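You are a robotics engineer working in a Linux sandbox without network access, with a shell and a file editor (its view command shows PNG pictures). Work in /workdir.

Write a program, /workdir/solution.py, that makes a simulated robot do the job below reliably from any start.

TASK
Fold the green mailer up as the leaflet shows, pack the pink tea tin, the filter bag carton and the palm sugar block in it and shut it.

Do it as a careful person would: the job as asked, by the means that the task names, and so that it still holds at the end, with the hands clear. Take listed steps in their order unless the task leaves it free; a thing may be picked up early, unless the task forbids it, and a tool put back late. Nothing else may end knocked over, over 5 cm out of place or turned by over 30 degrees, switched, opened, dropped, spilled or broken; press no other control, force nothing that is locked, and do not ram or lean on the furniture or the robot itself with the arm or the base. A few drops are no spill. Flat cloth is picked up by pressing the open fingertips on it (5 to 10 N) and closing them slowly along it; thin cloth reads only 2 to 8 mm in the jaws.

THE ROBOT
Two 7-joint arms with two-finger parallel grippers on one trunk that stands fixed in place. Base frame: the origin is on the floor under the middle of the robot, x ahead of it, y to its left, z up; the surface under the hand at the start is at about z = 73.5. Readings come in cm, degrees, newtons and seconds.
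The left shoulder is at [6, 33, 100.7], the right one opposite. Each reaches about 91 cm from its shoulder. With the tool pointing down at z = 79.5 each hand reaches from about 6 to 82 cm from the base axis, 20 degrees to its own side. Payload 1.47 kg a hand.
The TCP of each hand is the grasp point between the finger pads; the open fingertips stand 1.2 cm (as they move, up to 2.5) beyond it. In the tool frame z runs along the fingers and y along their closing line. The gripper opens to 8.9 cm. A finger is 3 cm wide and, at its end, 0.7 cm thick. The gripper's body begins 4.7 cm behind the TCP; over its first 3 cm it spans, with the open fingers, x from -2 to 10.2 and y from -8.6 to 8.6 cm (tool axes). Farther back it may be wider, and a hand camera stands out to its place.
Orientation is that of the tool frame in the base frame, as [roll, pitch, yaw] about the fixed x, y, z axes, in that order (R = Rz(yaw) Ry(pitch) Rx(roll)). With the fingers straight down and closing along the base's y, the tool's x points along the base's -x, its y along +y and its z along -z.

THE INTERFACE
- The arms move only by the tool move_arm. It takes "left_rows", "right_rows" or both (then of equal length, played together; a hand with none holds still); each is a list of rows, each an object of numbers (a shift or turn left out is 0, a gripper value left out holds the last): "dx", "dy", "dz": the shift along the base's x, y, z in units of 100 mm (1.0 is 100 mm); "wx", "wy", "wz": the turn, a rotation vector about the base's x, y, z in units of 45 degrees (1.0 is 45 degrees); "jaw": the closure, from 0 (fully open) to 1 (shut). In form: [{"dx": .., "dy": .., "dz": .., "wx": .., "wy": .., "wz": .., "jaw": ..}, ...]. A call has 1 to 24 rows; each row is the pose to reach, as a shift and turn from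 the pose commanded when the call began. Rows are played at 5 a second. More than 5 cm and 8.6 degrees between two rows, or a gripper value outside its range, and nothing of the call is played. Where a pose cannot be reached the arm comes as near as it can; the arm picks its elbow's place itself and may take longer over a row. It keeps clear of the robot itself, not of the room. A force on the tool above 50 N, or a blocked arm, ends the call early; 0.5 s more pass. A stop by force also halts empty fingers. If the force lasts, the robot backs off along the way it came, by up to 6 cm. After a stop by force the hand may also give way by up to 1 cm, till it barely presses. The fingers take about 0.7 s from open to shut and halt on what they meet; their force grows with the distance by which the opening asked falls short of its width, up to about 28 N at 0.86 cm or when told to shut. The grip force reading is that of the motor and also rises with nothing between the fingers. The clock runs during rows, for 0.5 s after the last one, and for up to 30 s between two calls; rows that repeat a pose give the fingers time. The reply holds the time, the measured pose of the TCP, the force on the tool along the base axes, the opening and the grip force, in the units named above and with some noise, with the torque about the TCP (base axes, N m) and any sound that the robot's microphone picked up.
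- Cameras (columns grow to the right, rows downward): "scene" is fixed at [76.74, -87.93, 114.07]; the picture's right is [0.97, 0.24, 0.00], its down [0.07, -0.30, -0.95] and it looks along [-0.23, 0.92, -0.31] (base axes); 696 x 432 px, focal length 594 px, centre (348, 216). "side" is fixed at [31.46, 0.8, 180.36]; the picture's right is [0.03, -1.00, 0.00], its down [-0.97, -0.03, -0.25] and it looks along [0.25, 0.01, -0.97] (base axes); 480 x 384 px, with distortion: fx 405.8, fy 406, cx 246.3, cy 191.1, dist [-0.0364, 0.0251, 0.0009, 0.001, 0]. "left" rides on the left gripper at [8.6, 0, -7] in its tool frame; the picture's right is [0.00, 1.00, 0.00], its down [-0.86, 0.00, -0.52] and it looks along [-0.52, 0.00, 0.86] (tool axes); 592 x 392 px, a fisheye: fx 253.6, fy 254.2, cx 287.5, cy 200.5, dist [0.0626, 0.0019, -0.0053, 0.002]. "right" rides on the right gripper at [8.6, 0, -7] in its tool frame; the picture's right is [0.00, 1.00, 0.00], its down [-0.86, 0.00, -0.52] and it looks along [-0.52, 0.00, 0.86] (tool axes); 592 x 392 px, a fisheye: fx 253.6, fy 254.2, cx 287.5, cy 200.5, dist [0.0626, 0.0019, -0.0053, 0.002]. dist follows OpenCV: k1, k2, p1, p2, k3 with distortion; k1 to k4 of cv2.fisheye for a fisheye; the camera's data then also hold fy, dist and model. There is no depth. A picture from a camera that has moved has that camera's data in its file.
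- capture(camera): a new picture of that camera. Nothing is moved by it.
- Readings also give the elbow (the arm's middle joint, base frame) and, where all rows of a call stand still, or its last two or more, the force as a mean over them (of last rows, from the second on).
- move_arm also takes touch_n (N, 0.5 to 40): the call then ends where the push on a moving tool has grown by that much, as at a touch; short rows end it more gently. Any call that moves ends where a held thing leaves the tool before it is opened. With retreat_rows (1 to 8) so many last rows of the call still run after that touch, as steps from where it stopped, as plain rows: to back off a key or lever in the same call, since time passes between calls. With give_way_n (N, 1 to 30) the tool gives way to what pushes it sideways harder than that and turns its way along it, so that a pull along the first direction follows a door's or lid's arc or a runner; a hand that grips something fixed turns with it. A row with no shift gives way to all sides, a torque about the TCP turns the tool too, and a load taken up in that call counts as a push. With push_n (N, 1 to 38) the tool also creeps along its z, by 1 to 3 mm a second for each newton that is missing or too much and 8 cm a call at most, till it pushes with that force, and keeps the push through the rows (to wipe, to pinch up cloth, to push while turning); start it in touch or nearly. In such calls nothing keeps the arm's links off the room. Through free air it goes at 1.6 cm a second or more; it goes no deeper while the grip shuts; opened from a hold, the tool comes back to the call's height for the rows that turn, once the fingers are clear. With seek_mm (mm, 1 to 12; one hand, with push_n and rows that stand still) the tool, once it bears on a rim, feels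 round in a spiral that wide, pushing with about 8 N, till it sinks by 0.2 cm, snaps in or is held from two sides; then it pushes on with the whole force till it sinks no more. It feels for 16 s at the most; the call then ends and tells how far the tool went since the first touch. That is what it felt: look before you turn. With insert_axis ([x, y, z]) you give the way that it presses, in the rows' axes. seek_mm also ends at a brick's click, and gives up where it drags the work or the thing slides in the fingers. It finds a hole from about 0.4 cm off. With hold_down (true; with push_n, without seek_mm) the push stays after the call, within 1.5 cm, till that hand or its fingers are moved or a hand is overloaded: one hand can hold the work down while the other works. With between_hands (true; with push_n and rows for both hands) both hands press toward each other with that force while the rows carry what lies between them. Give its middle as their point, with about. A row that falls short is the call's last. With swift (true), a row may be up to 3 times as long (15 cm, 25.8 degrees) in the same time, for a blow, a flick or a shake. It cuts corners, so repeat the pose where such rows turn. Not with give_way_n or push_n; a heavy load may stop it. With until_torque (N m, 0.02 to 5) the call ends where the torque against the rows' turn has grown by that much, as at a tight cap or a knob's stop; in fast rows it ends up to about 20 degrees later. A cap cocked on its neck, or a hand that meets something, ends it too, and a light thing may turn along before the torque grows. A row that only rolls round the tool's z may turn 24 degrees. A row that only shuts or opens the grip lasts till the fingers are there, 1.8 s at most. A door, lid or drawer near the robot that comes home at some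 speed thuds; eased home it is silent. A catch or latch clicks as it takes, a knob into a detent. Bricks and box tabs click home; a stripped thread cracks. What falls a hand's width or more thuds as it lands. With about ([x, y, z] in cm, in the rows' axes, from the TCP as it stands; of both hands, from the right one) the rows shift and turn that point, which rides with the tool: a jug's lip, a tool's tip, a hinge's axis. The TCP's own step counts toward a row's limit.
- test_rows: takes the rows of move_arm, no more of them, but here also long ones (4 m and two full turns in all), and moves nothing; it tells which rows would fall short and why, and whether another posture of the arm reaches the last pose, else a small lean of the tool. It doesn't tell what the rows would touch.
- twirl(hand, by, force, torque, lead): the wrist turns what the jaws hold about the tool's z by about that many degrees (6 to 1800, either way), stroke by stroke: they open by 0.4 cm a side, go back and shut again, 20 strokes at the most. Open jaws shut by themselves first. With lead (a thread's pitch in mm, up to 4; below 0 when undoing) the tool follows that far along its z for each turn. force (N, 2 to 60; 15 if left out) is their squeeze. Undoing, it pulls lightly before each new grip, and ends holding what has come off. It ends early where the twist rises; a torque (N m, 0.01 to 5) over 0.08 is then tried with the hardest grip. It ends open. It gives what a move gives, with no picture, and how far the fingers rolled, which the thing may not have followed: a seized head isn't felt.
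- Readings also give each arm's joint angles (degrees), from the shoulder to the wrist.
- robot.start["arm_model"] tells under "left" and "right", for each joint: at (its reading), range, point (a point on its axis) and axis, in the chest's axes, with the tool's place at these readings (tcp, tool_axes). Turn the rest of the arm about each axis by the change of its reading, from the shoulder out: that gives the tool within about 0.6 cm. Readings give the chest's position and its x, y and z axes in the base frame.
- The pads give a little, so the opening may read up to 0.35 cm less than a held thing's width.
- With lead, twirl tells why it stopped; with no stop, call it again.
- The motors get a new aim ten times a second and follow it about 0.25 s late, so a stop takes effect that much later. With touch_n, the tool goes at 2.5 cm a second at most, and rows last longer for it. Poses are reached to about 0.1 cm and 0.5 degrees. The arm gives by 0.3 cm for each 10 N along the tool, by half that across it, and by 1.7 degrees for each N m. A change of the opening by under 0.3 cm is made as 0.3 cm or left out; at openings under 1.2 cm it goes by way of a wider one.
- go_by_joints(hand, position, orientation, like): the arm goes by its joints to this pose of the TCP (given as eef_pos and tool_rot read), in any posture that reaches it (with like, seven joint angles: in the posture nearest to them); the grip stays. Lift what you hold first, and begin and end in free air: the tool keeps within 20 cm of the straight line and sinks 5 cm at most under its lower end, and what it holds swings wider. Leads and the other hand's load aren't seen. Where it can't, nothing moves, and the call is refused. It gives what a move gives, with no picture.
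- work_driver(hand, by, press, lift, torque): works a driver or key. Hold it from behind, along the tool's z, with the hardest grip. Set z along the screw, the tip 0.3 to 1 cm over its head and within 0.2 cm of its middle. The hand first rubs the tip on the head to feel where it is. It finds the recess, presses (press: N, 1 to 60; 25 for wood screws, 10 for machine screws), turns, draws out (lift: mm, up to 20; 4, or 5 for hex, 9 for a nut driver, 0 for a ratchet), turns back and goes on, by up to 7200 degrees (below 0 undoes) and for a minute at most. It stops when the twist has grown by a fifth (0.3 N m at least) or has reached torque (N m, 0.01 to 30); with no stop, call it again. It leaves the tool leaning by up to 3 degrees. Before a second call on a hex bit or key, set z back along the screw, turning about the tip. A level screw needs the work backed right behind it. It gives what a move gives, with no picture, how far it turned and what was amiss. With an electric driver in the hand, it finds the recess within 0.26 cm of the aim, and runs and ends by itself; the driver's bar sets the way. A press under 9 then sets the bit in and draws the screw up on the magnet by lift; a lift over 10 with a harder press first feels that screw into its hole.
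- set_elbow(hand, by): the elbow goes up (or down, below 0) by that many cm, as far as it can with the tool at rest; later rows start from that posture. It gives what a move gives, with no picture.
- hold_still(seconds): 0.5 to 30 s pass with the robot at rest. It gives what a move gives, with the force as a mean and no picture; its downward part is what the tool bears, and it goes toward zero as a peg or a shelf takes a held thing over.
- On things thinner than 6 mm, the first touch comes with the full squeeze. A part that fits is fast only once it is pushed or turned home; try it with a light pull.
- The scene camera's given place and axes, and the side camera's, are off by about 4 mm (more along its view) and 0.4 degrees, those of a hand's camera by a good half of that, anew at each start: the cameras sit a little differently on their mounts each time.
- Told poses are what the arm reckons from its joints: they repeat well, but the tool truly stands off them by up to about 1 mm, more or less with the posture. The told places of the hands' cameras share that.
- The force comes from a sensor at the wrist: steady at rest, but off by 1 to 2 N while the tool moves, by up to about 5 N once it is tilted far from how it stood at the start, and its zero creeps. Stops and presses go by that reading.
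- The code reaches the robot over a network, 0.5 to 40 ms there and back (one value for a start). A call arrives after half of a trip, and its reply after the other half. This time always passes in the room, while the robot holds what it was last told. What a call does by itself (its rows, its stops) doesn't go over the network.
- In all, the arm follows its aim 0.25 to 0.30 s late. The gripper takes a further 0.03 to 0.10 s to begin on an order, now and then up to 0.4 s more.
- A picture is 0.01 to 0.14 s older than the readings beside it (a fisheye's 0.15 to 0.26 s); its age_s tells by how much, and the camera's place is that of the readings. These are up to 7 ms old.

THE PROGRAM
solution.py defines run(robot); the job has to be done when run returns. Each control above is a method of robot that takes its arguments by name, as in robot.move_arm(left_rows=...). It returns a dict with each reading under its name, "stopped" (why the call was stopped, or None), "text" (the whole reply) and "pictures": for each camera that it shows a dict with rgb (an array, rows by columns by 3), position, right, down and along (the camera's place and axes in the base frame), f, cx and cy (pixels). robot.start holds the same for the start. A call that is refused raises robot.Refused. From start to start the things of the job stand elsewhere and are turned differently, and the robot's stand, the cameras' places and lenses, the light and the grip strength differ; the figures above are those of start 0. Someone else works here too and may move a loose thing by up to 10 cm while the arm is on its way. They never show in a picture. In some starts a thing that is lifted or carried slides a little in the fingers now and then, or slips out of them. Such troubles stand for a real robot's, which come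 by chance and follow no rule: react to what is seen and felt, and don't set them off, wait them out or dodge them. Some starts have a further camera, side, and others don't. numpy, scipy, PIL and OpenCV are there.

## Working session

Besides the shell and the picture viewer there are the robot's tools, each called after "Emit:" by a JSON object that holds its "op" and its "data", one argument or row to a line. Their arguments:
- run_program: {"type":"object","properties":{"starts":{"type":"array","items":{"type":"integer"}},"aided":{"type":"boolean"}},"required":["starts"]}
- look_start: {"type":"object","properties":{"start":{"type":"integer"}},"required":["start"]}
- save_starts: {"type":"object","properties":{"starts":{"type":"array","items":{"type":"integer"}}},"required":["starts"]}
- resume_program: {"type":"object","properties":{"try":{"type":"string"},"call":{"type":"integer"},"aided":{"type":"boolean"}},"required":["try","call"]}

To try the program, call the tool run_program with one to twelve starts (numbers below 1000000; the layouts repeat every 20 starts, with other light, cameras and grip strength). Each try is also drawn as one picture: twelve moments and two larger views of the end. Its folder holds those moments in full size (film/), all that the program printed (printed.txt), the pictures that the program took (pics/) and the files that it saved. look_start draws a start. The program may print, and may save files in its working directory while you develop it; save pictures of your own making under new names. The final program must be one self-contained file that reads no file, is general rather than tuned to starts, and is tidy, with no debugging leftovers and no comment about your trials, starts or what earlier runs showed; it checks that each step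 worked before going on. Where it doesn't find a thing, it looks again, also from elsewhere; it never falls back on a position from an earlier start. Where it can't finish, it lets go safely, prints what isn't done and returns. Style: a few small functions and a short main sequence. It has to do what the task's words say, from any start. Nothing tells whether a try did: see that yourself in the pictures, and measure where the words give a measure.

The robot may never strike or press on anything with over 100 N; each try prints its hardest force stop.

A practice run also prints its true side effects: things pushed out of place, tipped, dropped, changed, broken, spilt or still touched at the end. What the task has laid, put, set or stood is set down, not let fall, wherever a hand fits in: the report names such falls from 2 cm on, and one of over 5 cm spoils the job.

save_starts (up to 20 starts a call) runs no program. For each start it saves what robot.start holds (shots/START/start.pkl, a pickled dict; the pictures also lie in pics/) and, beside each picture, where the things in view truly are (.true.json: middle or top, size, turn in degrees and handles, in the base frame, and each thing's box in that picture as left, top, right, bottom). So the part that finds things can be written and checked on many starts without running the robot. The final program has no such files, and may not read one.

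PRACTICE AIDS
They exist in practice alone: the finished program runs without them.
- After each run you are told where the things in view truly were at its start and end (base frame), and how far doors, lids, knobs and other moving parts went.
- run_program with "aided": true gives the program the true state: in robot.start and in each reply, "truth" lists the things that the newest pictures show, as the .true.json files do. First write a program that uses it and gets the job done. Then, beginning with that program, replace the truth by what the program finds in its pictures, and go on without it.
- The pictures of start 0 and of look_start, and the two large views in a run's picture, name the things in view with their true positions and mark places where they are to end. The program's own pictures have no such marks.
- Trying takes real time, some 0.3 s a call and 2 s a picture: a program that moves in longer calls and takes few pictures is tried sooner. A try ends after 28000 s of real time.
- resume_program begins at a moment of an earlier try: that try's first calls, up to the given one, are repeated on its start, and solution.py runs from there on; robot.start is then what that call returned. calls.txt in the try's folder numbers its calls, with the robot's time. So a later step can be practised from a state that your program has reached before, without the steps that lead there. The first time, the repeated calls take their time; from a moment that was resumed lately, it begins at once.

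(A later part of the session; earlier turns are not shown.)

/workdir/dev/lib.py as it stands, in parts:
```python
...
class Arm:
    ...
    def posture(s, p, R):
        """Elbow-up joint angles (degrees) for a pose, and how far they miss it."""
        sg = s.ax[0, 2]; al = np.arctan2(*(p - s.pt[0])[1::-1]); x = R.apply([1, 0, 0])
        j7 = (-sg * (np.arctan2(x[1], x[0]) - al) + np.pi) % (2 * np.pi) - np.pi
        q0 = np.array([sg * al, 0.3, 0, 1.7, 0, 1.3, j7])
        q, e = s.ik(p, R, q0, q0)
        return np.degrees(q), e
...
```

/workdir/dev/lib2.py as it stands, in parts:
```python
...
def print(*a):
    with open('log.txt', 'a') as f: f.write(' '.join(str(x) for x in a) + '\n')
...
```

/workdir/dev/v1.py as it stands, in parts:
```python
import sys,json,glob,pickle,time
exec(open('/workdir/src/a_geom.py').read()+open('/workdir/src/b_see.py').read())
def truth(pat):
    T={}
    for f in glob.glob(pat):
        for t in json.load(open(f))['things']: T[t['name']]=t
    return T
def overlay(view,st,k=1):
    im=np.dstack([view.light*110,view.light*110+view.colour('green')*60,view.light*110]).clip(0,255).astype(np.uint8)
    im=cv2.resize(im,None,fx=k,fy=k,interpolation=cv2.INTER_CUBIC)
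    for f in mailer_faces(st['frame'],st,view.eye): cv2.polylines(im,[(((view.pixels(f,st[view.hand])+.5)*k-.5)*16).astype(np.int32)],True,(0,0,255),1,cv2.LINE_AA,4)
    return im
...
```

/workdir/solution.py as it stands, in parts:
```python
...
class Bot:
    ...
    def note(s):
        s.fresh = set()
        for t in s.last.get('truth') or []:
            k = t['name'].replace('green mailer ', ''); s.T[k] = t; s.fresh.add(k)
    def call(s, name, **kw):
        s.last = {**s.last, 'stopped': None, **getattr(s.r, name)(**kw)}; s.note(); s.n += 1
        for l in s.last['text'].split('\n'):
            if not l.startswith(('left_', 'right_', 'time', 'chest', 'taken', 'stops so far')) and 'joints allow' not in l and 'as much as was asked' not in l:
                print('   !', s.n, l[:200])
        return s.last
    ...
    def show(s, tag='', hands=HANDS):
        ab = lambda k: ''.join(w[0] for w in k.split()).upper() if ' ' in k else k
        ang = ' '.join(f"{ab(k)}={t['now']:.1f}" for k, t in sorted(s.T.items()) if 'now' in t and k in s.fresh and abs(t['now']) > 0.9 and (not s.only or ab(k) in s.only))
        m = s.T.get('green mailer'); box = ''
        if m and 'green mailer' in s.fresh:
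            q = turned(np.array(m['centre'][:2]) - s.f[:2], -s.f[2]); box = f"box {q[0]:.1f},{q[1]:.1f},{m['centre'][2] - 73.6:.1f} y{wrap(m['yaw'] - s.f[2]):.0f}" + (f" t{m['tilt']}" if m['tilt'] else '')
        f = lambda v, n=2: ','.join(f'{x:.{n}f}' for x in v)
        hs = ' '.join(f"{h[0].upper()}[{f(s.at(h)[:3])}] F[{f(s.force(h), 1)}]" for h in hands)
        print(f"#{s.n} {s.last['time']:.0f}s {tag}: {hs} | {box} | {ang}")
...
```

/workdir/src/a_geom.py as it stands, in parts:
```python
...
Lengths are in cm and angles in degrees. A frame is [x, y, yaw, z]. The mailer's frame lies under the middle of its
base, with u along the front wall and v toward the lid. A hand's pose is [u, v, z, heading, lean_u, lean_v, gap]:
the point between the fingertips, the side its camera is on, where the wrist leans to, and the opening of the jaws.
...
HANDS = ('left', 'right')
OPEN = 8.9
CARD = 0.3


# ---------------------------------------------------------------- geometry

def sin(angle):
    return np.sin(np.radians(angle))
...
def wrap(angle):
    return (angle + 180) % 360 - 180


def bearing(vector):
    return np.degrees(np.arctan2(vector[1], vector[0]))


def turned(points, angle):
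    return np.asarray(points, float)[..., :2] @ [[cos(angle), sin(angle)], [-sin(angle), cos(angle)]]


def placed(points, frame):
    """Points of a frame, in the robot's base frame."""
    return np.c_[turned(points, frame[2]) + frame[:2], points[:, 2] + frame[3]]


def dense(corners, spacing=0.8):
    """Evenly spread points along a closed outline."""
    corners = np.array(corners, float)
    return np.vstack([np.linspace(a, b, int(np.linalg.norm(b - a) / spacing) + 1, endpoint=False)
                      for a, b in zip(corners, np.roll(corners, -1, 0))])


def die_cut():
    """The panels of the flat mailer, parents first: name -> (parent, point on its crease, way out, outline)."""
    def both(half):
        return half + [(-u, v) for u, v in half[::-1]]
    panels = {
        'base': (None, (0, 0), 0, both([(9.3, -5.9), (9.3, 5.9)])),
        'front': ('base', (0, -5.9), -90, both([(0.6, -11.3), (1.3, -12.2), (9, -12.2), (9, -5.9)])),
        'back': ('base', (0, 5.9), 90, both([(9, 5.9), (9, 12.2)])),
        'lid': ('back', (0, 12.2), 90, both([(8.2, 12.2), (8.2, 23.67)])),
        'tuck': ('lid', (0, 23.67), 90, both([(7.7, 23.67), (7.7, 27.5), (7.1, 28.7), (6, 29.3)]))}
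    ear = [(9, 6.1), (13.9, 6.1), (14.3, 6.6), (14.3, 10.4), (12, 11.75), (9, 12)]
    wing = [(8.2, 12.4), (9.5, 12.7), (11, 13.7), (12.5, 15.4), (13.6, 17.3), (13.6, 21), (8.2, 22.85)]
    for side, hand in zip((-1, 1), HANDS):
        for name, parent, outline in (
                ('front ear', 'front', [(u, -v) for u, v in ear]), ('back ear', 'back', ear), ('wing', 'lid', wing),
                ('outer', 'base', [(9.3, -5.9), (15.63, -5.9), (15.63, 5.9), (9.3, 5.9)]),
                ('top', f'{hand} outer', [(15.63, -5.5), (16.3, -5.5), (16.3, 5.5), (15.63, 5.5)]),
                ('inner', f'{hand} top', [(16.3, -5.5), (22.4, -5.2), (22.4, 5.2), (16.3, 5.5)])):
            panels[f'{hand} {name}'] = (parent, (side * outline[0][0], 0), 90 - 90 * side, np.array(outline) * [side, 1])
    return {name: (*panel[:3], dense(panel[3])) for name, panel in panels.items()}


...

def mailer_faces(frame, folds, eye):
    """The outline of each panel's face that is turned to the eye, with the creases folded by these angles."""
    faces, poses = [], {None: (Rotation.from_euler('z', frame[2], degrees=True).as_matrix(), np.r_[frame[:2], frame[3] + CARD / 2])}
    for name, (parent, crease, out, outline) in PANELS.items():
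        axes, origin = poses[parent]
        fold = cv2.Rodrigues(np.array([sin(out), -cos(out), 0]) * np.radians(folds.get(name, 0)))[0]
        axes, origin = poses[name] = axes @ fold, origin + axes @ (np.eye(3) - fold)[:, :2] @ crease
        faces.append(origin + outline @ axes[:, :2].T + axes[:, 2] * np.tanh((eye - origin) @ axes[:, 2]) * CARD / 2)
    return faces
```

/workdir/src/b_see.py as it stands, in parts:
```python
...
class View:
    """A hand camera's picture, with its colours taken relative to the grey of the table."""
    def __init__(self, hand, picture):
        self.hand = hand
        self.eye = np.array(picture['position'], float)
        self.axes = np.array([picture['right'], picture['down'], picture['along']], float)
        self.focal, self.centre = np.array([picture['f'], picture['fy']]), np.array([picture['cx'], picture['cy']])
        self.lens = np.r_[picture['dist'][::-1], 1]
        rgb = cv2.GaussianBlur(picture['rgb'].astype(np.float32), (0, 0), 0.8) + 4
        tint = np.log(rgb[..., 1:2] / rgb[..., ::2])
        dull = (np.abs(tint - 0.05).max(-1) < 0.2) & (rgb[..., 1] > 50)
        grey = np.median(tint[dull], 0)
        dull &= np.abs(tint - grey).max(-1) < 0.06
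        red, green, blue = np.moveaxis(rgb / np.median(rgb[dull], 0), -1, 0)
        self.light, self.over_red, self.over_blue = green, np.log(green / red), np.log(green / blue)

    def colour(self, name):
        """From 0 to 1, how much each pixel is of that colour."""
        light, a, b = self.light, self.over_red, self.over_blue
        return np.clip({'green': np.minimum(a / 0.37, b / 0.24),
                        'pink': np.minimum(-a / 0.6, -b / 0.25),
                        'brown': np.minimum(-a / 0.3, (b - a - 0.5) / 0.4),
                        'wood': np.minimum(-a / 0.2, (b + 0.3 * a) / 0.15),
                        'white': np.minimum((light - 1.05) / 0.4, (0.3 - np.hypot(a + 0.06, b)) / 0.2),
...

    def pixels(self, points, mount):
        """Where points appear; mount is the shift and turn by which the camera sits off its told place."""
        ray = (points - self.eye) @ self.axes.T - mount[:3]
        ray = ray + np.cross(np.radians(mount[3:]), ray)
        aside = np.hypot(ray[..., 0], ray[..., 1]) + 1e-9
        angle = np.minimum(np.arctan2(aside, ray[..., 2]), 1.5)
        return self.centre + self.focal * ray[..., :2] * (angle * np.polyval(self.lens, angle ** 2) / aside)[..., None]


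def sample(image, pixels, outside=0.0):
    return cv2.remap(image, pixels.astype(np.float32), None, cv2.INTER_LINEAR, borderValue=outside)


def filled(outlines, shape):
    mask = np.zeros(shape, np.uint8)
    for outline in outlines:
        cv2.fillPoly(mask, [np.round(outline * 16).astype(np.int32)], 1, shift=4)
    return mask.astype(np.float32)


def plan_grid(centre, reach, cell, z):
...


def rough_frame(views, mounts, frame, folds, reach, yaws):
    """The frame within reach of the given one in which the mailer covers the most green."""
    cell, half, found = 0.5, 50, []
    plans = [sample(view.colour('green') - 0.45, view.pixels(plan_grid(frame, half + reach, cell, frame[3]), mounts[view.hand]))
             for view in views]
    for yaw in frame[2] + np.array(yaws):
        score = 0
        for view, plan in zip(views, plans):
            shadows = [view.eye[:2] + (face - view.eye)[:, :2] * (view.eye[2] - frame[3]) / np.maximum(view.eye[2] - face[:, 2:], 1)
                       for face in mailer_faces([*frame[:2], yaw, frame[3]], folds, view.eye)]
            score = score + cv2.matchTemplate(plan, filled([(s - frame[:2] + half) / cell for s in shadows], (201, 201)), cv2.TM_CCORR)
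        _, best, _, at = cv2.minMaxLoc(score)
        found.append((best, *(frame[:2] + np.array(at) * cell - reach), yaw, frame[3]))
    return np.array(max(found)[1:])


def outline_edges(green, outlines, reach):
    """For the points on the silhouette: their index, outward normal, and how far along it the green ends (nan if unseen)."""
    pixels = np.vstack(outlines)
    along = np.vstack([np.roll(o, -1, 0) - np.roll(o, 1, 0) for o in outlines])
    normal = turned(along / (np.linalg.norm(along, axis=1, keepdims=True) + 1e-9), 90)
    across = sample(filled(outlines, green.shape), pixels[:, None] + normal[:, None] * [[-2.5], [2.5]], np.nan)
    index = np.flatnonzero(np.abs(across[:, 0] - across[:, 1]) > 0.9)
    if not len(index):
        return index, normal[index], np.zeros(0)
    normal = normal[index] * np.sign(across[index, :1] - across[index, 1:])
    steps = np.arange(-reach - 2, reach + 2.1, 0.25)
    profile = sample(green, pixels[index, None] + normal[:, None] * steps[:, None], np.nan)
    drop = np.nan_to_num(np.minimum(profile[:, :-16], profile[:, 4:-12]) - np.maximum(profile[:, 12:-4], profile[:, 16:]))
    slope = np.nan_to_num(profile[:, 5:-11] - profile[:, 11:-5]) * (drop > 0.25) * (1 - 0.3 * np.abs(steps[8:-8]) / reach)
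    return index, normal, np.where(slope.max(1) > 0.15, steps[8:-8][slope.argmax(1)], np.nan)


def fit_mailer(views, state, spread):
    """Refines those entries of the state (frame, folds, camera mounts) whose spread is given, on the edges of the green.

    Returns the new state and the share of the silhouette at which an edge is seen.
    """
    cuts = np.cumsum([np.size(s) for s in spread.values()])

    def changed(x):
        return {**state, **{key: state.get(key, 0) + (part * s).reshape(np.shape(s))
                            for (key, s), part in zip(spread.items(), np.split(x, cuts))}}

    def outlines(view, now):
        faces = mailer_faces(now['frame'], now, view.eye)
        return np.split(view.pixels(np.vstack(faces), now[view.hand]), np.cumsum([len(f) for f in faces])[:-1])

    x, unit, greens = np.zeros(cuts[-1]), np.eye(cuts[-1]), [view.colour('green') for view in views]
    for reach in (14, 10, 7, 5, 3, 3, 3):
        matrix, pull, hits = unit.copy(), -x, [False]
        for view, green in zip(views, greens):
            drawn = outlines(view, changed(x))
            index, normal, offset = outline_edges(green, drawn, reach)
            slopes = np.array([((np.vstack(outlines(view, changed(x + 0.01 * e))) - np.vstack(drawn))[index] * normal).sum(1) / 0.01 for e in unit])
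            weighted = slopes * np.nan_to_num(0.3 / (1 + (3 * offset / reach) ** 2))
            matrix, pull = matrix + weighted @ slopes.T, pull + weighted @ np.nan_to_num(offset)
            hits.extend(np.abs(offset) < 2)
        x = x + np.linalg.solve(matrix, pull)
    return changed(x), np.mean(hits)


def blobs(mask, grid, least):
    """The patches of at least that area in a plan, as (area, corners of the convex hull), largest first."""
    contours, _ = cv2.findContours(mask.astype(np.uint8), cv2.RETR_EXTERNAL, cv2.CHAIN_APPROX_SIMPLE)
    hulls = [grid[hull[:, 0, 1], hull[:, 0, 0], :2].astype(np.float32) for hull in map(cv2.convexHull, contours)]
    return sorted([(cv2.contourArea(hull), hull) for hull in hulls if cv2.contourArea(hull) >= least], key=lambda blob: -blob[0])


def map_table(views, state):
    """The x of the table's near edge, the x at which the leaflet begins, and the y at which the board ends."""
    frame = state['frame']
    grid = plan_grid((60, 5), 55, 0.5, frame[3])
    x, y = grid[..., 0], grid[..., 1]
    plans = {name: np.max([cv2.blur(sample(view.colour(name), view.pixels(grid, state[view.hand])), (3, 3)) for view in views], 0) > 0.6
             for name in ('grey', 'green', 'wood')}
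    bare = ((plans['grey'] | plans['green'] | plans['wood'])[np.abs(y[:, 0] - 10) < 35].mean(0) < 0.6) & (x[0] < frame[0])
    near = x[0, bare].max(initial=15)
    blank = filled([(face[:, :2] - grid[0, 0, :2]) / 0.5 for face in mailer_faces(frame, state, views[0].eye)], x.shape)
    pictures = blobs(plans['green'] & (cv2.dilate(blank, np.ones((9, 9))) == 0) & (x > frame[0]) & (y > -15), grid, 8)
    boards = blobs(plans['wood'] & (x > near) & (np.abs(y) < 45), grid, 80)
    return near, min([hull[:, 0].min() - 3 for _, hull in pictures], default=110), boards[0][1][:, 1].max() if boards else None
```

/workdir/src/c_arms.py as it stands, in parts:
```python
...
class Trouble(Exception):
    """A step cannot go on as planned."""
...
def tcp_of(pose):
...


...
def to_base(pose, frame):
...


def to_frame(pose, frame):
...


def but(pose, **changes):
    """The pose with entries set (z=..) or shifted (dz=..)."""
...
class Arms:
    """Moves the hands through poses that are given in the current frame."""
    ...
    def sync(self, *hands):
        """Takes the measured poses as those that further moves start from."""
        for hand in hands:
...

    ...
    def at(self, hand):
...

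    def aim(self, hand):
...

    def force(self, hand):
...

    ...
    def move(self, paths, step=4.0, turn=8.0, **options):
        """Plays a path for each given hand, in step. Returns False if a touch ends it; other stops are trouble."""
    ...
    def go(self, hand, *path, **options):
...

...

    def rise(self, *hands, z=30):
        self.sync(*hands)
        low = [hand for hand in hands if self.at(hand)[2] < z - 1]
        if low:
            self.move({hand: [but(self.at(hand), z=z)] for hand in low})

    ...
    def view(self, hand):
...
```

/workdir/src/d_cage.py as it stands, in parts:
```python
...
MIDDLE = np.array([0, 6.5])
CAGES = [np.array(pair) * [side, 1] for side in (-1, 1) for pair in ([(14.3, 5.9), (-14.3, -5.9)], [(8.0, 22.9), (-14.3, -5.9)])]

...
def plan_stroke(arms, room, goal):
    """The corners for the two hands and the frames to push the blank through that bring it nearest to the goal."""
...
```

View /tmp/a.png

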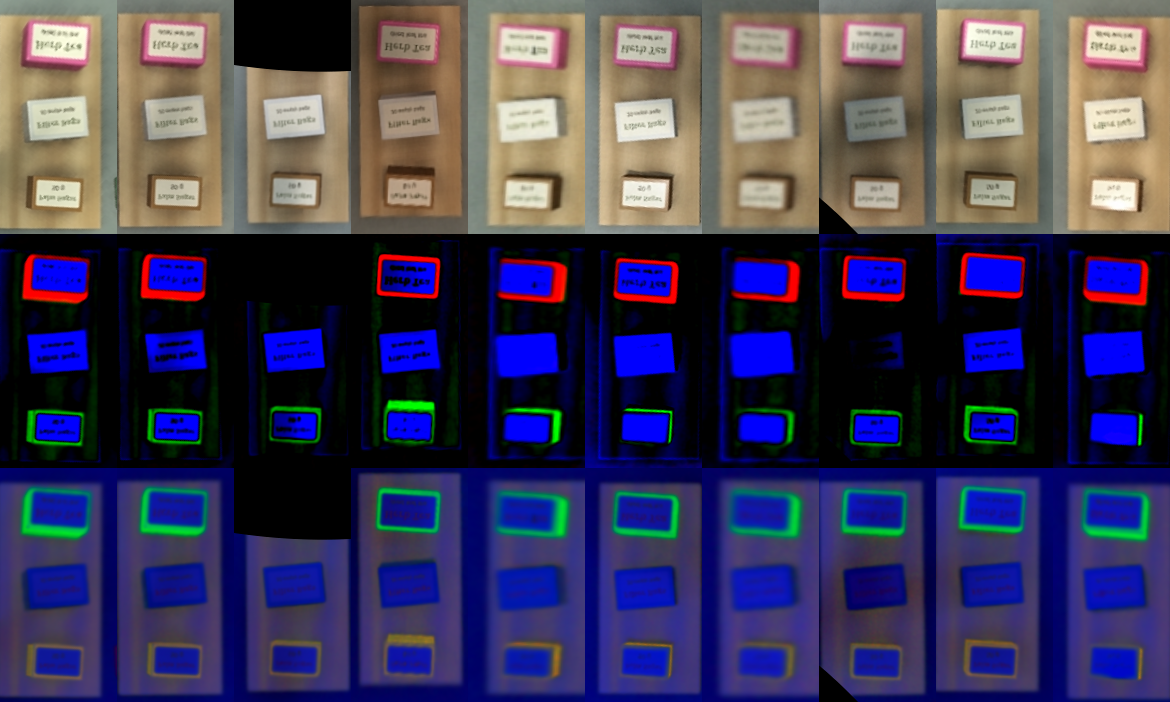

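```bash
cd /workdir && python3 - <<'E'
p='/workdir/src/b_see.py'; s=open(p).read()
old=s[s.index("        red, green, blue = np.moveaxis"):s.index("    def pixels")]
new='''        red, green, blue = np.moveaxis(rgb / np.median(rgb[dull], 0), -1, 0)
        over_red, over_blue = np.log(green / red), np.log(green / blue)
        self.dark = green < 0.25
        self.pale = np.log(np.minimum(np.minimum(red, green), blue))
        self.green = np.minimum(over_red / 0.37, over_blue / 0.24).clip(0, 1)
        self.pink = np.minimum(-over_red / 0.6, -over_blue / 0.25).clip(0, 1)
        self.wood = np.minimum(-over_red / 0.2, (over_blue + 0.3 * over_red) / 0.15).clip(0, 1)
        self.grey = np.minimum((green - 0.2) / 0.3, (0.25 - np.hypot(over_red, over_blue)) / 0.2).clip(0, 1)

'''
s=s.replace(old,new).replace("view.colour('green') - 0.45","view.cover").replace("view.colour(name)","getattr(view, name)")
s=s.replace("        self.dark = green < 0.25\n","").replace("        self.pink =","        self.cover = self.green - 0.45 * (green > 0.3)\n        self.pink =")
s=s.replace("def fit_mailer(views, state, spread):","def fit(views, colour, shape, state, spread):").replace("on the edges of the green.","so that the shape meets the edges of the colour.")
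s=s.replace("faces = mailer_faces(now['frame'], now, view.eye)","faces = shape(now, view.eye)")
s=s.replace("x, unit, greens = np.zeros(cuts[-1]), np.eye(cuts[-1]), [view.colour('green') for view in views]","x, unit = np.zeros(cuts[-1]), np.eye(cuts[-1])")
s=s.replace("for view, green in zip(views, greens):","for view in views:").replace("outline_edges(green, drawn, reach)","outline_edges(getattr(view, colour), drawn, reach)")
s=s.replace("def outline_edges(green, outlines","def outline_edges(image, outlines").replace("green.shape","image.shape").replace("sample(green, pixels","sample(image, pixels").replace("how far along it the green ends","how far along it the colour ends")
s=s.replace("def rough_frame(views, mounts, frame, folds, reach, yaws):","def rough_frame(views, state, reach, yaws):").replace("cell, half, found = 0.5, 50, []","frame, cell, half, found = state['frame'], 0.5, 50, []").replace("mounts[view.hand]))\n","state[view.hand]))\n")
s=s.replace("mailer_faces([*frame[:2], yaw, frame[3]], folds, view.eye)","mailer({**state, 'frame': [*frame[:2], yaw, frame[3]]}, view.eye)").replace("mailer_faces(frame, state, views[0].eye)","mailer(state, views[0].eye)")
s+='''def find_good(view, state, good, around, reach):
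    """The frame of a good that lies within reach of a frame, found by its pale label, or None."""
    size, height = np.array(good['label']), good['size'][2]
    grid = plan_grid(around, reach + 6, 0.12, around[3] + height)
    pale, pink = (sample(image, view.pixels(grid, state[view.hand]), np.nan) for image in (view.pale, view.pink))
    pale = np.nan_to_num(pale)
    mask = pale > cv2.GaussianBlur(cv2.dilate(pale, np.ones((21, 21))), (0, 0), 6) - 0.32
    mask = cv2.morphologyEx(cv2.morphologyEx(mask.astype(np.uint8), cv2.MORPH_CLOSE, np.ones((3, 3))), cv2.MORPH_OPEN, np.ones((3, 3)))
    rim = dense([size / 2 * corner for corner in ((1, 1), (-1, 1), (-1, -1), (1, -1))], 0.3)
    rim, found = np.c_[rim, np.full(len(rim), height)], []
    for _, hull in blobs(mask, grid, 0.6 * size.prod()):
        middle, sides, yaw = cv2.minAreaRect(hull)
        frame = np.r_[middle, yaw + 90 * (sides[1] > sides[0]), around[3]]
        border = sample(view.pink, view.pixels(placed(rim * [*(1 + 0.5 / size), 1], frame), state[view.hand])[None]).mean()
        if np.abs(np.sort(sides)[::-1] / size - 1).max() < 0.2 and (border > 0.25) == good['pink']:
            now, share = fit([view], 'pale', lambda now, eye: [placed(rim, now['frame'])], {**state, 'frame': frame}, {'frame': np.array([1, 1, 10, 1])})
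            found.append((share - abs(now['frame'][3] - around[3]) / 10, *now['frame']))
    return np.array(max(found)[1:]) if found and max(found)[0] > 0.5 else None


'''
s=s.replace("    pale, pink = (sample(image, view.pixels(grid, state[view.hand]), np.nan) for image in (view.pale, view.pink))\n    pale = np.nan_to_num(pale)\n","    pale = sample(view.pale, view.pixels(grid, state[view.hand]), -2)\n")
s=s.replace("cv2.RETR_EXTERNAL","cv2.RETR_LIST")
open(p,'w').write(s)
p='/workdir/src/a_geom.py'; s=open(p).read()
s=s.replace('def mailer_faces(frame, folds, eye):\n    """The outline of each panel\'s face that is turned to the eye, with the creases folded by these angles."""\n','def mailer(state, eye):\n    """The outline of each panel\'s face that is turned to the eye, for a state that holds the frame and the folds."""\n    frame = state[\'frame\']\n').replace("folds.get(name, 0)","state.get(name, 0)")
s=s.replace("CARD = 0.3\n","""CARD = 0.3
GOODS = {
    'palm sugar block': dict(size=(6, 4, 1.8), label=(5.1, 3.3), pink=False),
    'pink tea tin': dict(size=(7.5, 5, 2), label=(6.4, 4.2), pink=True),
    'filter bag carton': dict(size=(7, 4.8, 1.8), label=(7, 4.8), pink=False)}
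""")
open(p,'w').write(s)
s=open('/workdir/dev/v1.py').read()
s=s[:s.index('def overlay')]+'''def overlay(view,st,rgb,k=1):
    im=cv2.resize(rgb[...,::-1].copy(),None,fx=k,fy=k,interpolation=cv2.INTER_CUBIC)
    for f in mailer(st,view.eye): cv2.polylines(im,[(((view.pixels(f,st[view.hand])+.5)*k-.5)*16).astype(np.int32)],True,(0,0,255),1,cv2.LINE_AA,4)
    return im
def pic(path):
    from PIL import Image
    c=json.load(open(path[:-4]+'.json')); c['rgb']=np.array(Image.open(path).convert('RGB')); return c
'''
open('/workdir/dev/v1.py','w').write(s)
E
cat > dev/v3.py <<'E'
from v1 import *
st={'left':np.zeros(6),'right':np.zeros(6)}
for s in range(20):
    S=pickle.load(open(f'shots/{s}/start.pkl','rb')); T=truth(f'shots/{s}/pics/*.true.json'); k=T['filter bag carton']
    v=View('right',S['pictures']['right']); o=str(s); t0=time.time()
    for n,g in GOODS.items():
        f=find_good(v,st,g,np.array([55,-18,0,74.4]),25); t=T[n]
        o+='  '+('none' if f is None else str(np.r_[f[:2]-t['centre'][:2],wrap(2*(f[2]-t['yaw']))/2,f[3]-74.4].round(1)))
    print(o,round(time.time()-t0,1))
E
python3 dev/v3.py
```

```text
0  [-0.1 -0.1  0.2  0.4]  [-0.8 -0.3 -1.   0.7]  [-0.2 -0.2 -0.4  0.4] 0.1
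1  [-0.2  0.2  0.3 -0.1]  [ 0.1  0.   0.2 -0.3]  [-0.4 -0.1 -0.   0.3] 0.1
2  [-0.1  0.1 -0.3 -0. ]  [ 0.2  0.1 -0.5 -0.4]  [-0.1 -0.  -0.3  0.2] 0.1
3  [-0.4 -0.4  0.4  0.1]  [-0.2 -0.4 -2.   0.3]  [ 0.1 -0.5  0.4 -0.2] 0.1
4  [-0.1 -0.1 -0.3  0. ]  none  [-0.  -0.1 -0.3 -0. ] 0.1
5  [-0.4 -0.1 -0.7  0. ]  [-0.1 -0.1  0.  -0.2]  [-0.3 -0.1  0.2  0.1] 0.1
6  [ 0.2 -0.1 -0.5 -0. ]  [-1.  -0.5  0.3  0.7]  [ 0.  -0.2 -0.4  0.1] 0.1
7  [-0.   0.1 -0.3  0.1]  [ 0.2  0.2 -0.4 -0.7]  [ 0.   0.1 -0.4 -0.1] 0.1
8  [-0.4 -0.3 -0.6  0.3]  [-1.2 -0.3 -0.1  0.5]  [-0.5 -0.4 -0.5  0.2] 0.1
9  [-0.8  0.1 -0.4  0.4]  none  [-0.1 -0.4  0.3 -0. ] 0.1
10  [-0.7  0.8  0.1  1.7]  [ 0.  -0.2  0.1 -0.8]  [-0.1 -0.3  0.4 -0.3] 0.1
11  [-0.4 -0.4 -0.8  0.4]  none  none 0.1
12  [-0.6 -0.   0.2  0.5]  [-0.3 -0.2 -0.2  0. ]  [-0.5 -0.3  0.3  0.3] 0.1
13  [-0.9  0.6 -0.6  1.4]  [-1.   0.  -0.7  0.8]  [-0.1  0.2 -0.7  0.2] 0.1
14  [-0.9  0.1  0.2  0. ]  [-0.9  0.2 -2.   0.4]  [-0.6  0.  -0.4  0. ] 0.1
15  [-0.4 -0.1 -0.8  0.5]  [-0.3 -0.1 -0.7  0. ]  [-0.5 -0.2 -0.8  0.5] 0.1
16  [-0.3 -0.   0.3  0.1]  [-0.9  0.3  0.7  1.5]  [-0.3 -0.1  0.3  0.2] 0.1
17  [-0.1 -0.1 -0.7  0.2]  [-0.7 -0.1 -0.2  1. ]  none 0.1
18  [-1.2  0.3  1.7  1.4]  [-1.1 -0.4  0.6  0.8]  [-0.4  0.   0.4  0.1] 0.1
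19  [-0.5 -0.5 -0.6  0.2]  [-0.1 -0.2 -0.8 -0.3]  [-0.5 -0.3 -0.9  0.2] 0.1
```

```bash
cd /workdir && python3 - <<'E'
p='/workdir/src/b_see.py'; s=open(p).read()
s=s.replace('''def outline_edges(''','''def coverage(views, state):
    """How well the mailer's silhouette covers the green and spares the rest."""
    return sum((view.cover * filled([view.pixels(face, state[view.hand]) for face in mailer(state, view.eye)], view.cover.shape)).sum()
               for view in views)


def outline_edges(''')
open(p,'w').write(s)
p='/workdir/src/c_arms.py'; s=open(p).read()
s=s[:s.index('    def rise(self')]+'''    def reachable(self, hand, pose):
        """The upright pose in the base frame, drawn toward the shoulder as far as the arm's length asks."""
        pose = to_base(np.array(pose, float), self.frame)
        out = pose[:2] - self.shoulder[hand]
        longest = np.sqrt(70 ** 2 - (pose[2] - self.frame[3]) ** 2) + 0.4 * max(-pose[4:6] @ out / np.linalg.norm(out), 0)
        return np.r_[self.shoulder[hand] + out * min(1, longest / np.linalg.norm(out)), pose[2:]]

    def rise(self, *hands, z=28):
        """Lifts the hands, at first straight up."""
        self.sync(*hands)
        paths = {hand: [to_frame(self.reachable(hand, but(self.at(hand), z=height)), self.frame) for height in (max(self.at(hand)[2], 8), z)]
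                 for hand in hands if self.at(hand)[2] < z - 1}
        if paths:
            self.move(paths)

    def enter(self, hand, u, v, heading, z=28):
        """Brings the raised hand upright over a place, with the arm in its plain elbow-up posture."""
        pose = self.reachable(hand, [u, v, z, heading, 0, 0, self.gap[hand]])
        tcp, turn = tcp_of(pose)
        sign, out = -1 if hand == 'left' else 1, bearing(pose[:2] - self.shoulder[hand])
        self.call('go_by_joints', hand=hand, position=tcp.tolist(), orientation=turn.as_euler('xyz', degrees=True).tolist(),
                  like=[sign * out, 0, 0, 110, 0, 75, float(-sign * wrap(pose[3] - out))])
        self.sync(hand)

    def hold(self, hand, pose, force):
        """Presses down at a pose and keeps the press while the other hand works."""
        self.go(hand, but(pose, dz=3), but(pose, dz=0.5))
        self.go(hand, *[self.aim(hand)] * 3, push_n=force, hold_down=True, insert_axis=[0, 0, -1])

    def unhold(self, hand):
        self.sync(hand)
        self.go(hand, but(self.at(hand), dz=2), step=1, touch_n=40)

    def view(self, hand):
        return View(hand, self.call('capture', camera=hand)['pictures'][hand])


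class Job(Arms):
    """The arms, with what is known of the cameras, the table and the mailer."""

    def __init__(self, robot):
        super().__init__(robot, np.array([50, 15, 0, TABLE]))
        self.mounts = {hand: np.zeros(6) for hand in HANDS}
        self.folds, self.seen, self.room, self.views = {}, {}, {}, []

    def state(self, **changes):
        return {**self.mounts, **self.folds, 'frame': self.frame, **changes}

    def locate(self, *hands, unsure=(), anywhere=False):
        """Finds the mailer in new pictures and measures its folds; returns how far it was from where it was thought to be."""
        self.views = views = [self.view(hand) for hand in hands]
        spread = {'frame': np.array([1, 1, 3, 0]), **{name: 3 for name in self.folds}}
        starts = [self.frame, rough_frame(views, self.state(), *((36, range(0, 360, 8)) if anywhere else (12, range(-30, 31, 6))))]
        seen, share = max((fit(views, 'green', mailer, self.state(frame=start), spread) for start in starts), key=lambda result: result[1])
        for name in unsure:
            self.folds[name] = max(range(0, 112, 3), key=lambda angle: coverage(views, {**seen, name: angle}))
            seen, share = fit(views, 'green', mailer, self.state(frame=seen['frame']), {**spread, name: 6})
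        self.share = share
        if share < 0.35:
            raise Trouble('the mailer is not seen')
        shift = seen['frame'] - self.frame
        self.frame, self.seen = seen['frame'], seen
        return np.linalg.norm(shift[:2]) + abs(wrap(shift[2])) / 4

    def confirm(self, *hands):
        """A last look before touching."""
        if self.locate(*hands) > 2:
            raise Trouble('the mailer has been moved')


'''
open(p,'w').write(s)
p='/workdir/src/a_geom.py'; s=open(p).read(); open(p,'w').write(s.replace("OPEN = 8.9\n","TABLE = 73.5\nOPEN = 8.9\n"))
p='/workdir/src/d_cage.py'; s=open(p).read()
s=s.replace("(8.0, 22.9)","(8.2, 22.85)")
s+='''def overview(job, shift=0):
    """Parks the hands high on their own sides of the table, with the cameras looking inward, and finds the mailer."""
    job.rise(*HANDS)
    for hand, y, heading in zip(HANDS, (34, -20), (90, -90)):
        pose = to_frame(np.array([50 + shift, y + shift, 0, heading, 0, 0, 0]), job.frame)
        job.enter(hand, *pose[[0, 1, 3]], z=38)
    job.locate(*HANDS, anywhere=True)


def survey(job):
    """Finds the blank, the table's edge, the leaflet and the board."""
    for shift in (0, -8, 8):
        try:
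            overview(job, shift)
        except Trouble:
            continue
        job.room = dict(zip(('near', 'far', 'board'), map_table(job.views, job.state())))
        if job.room['board'] is not None:
            return
    raise Trouble('the mailer and the order board are not both seen')


def push_blank(job, corners, frames):
    """Sets a closed gripper into each of two opposite inner corners of the blank and steers it through the frames."""
    snug, loose, midway = {}, {}, frames[len(frames) // 2]
    for hand, corner, aside in zip(HANDS, corners, (55, -55)):
        heading = 90 * round((bearing(turned(corner, midway[2]) + midway[:2] - job.shoulder[hand]) + aside - midway[2]) / 90)
        tip = corner + np.sign(corner) * ((1.75, 0.85) if heading % 180 == 0 else (0.85, 1.75))
        snug[hand], loose[hand] = (np.r_[tip + np.sign(corner) * room, 0.1, heading, 0, 0, 0] for room in (0, 0.8))
        job.enter(hand, *loose[hand][[0, 1, 3]], z=22)
    job.move({hand: [but(loose[hand], z=10), but(loose[hand], z=3)] for hand in HANDS})
    job.confirm(*HANDS)
    job.move({hand: [but(loose[hand], z=1), loose[hand], loose[hand], snug[hand]] for hand in HANDS}, step=1)
    job.move({hand: [to_frame(to_base(snug[hand], frame), job.frame) for frame in frames[1:]] for hand in HANDS}, step=1.5)
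    job.frame = frames[-1]
    job.move({hand: [snug[hand], but((snug[hand] + loose[hand]) / 2, z=1), but(loose[hand], z=3)] for hand in HANDS}, step=1)


def is_at(job, goal):
    return abs(job.frame[0] - goal[0]) < 1.6 and abs(job.frame[1] - goal[1]) < 2.5 and abs(wrap(job.frame[2] - goal[2])) < 6


def wall_place(job):
    """Where the front and back walls are raised: lid to the left, the near flap on the table."""
    return np.array([job.room['near'] + 21, max(job.room['board'] + 18, 10), 0, job.frame[3]])


def line_up(job):
    for _ in range(6):
        if is_at(job, wall_place(job)):
            return
        push_blank(job, *plan_stroke(job, job.room, wall_place(job)))
        overview(job)
    raise Trouble('the blank does not line up')


def calibrate(job):
    """Learns how each camera sits on its hand, from views of the flat blank with the hands turned three ways."""
    job.enter('left', -3, 22, 90)
    job.enter('right', -3, -14, -90)
    views, poses = [], {hand: job.aim(hand) for hand in HANDS}
    for turn in (-100, -50, 0, 40):
        job.move({hand: [but(poses[hand], dheading=turn * sign, z=22, gap=OPEN)] * 2 for hand, sign in zip(HANDS, (1, -1))})
        views += [job.view(hand) for hand in HANDS]
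    spread = {'frame': np.array([1, 1, 3, 0]), **{hand: np.full(6, 0.25) for hand in HANDS}}
    seen, share = fit(views, 'green', mailer, job.state(), spread)
    job.share = share
    if share < 0.6:
        raise Trouble('the views of the blank do not agree')
    job.frame, job.mounts = seen['frame'], {hand: seen[hand] for hand in HANDS}


'''
open(p,'w').write(s)
E
cat > dev/spy.py <<'E'


# ---- development overlay
import builtins, traceback, pickle
def print(*a):
    with open('log.txt', 'a') as f: f.write(' '.join(str(x) for x in a) + '\n')
TRUE = {}; FRESH = set(); COUNT = [0]
NAMES = {'front': 'front wall', 'back': 'back wall', 'lid': 'lid', 'tuck': 'tuck flap'}
for _h in HANDS:
    for _a, _b in (('front ear', 'front ear'), ('back ear', 'back ear'), ('wing', 'lid wing'), ('outer', 'outer wall'), ('top', 'wall top'), ('inner', 'inner wall')): NAMES[f'{_h} {_a}'] = f'{_h} {_b}'
def _ab(k): return k if ' ' not in k else ''.join(w[0] for w in k.split()).upper()
_call = Arms.call
def call(s, name, **kw):
    r = _call(s, name, **kw); COUNT[0] += 1
    for t in r.get('truth') or []:
        TRUE[t['name'].replace('green mailer ', '')] = t; FRESH.add(t['name'].replace('green mailer ', ''))
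    for l in r['text'].split('\n'):
        if not l.startswith(('left_', 'right_', 'time', 'chest', 'taken', 'stops so far')) and 'joints allow' not in l and 'as much as was asked' not in l and 'touch' not in l:
            print('   !', COUNT[0], name, l[:170])
    return r
Arms.call = call
def _f(v, n=2): return ','.join(f'{x:.{n}f}' for x in v)
def versus(s):
    m = TRUE.get('green mailer'); o = ''
    if m and 'green mailer' in FRESH: o = f"err[{_f(turned(s.frame[:2] - m['centre'][:2], -s.frame[2]))} {wrap(s.frame[2] - m['yaw']):.1f}]" + (f" tilt{m['tilt']}" if m['tilt'] else '')
    for k, n in NAMES.items():
        t = TRUE[n]['now'] if n in FRESH else None; e = s.seen.get(k, 0)
        if k in getattr(s, 'tell', ()) or (t is not None and abs(t - e) > 5): o += f" {_ab(k)}={e:.0f}/{t}"
    return o
_locate = Job.locate
def locate(s, *hands, **kw):
    FRESH.clear(); s.tell = kw.get('unsure', ()); who = traceback.extract_stack()[-2].name
    try: return _locate(s, *hands, **kw)
    finally:
        print(f"#{COUNT[0]} {s.reply['time']:.0f}s {who} [{_f(s.frame[:3], 1)}] q{s.share:.2f} {versus(s)}")
        pickle.dump(dict(mounts=s.mounts, folds=s.folds, frame=s.frame, room=s.room, seen=s.seen, truth=TRUE), open(f'st_{COUNT[0]:03d}.pkl', 'wb'))
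Job.locate = locate
def show(s, tag, hands=HANDS):
    print(f"#{COUNT[0]} {s.reply['time']:.0f}s {tag}", *[f"{h[0].upper()}[{_f(s.at(h)[:3])}] F[{_f(s.force(h), 1)}]" for h in hands])
_init = Trouble.__init__
def _tinit(s, *a):
    _init(s, *a); print('   TROUBLE', COUNT[0], a[0][:200], [f.name for f in traceback.extract_stack()[-5:-1]])
Trouble.__init__ = _tinit
E
cat > dev/mk2.sh <<'E'
#!/bin/bash
cd /workdir; cat src/[a-z]_*.py "$@" > solution.py; python3 -m py_compile solution.py; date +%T
E
chmod +x dev/mk2.sh
cat > dev/lgn.sh <<'E'
#!/bin/bash
cd /workdir; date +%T; for d in $(ls -d runs/* | sort -V | tail -${1:-1}); do echo "== $d"; cat $d/log.txt 2>/dev/null | grep -E "${2:-.}" | cut -c1-${3:-200}; done
E
chmod +x dev/lgn.sh
cat > dev/f1.py <<'E'
def run(robot):
    job = Job(robot); job.share = 0
    try:
        survey(job); print(job.room); line_up(job); FRESH.clear(); calibrate(job); print('cal', job.share, versus(job), {h: job.mounts[h].round(2).tolist() for h in HANDS})
        job.locate('left'); job.locate('right')
        for h, v in zip(HANDS, (32, -16)):
            P = np.array([-3, v, 1, job.aim(h)[3], 0, 0, 0]); job.go(h, but(P, z=6), P); job.go(h, but(P, z=-0.5), step=0.2, touch_n=2); show(job, 'touch', [h]); job.rise(h)
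    except Trouble: pass
E
dev/mk2.sh dev/spy.py dev/f1.py
```

```text
16:57:36
```

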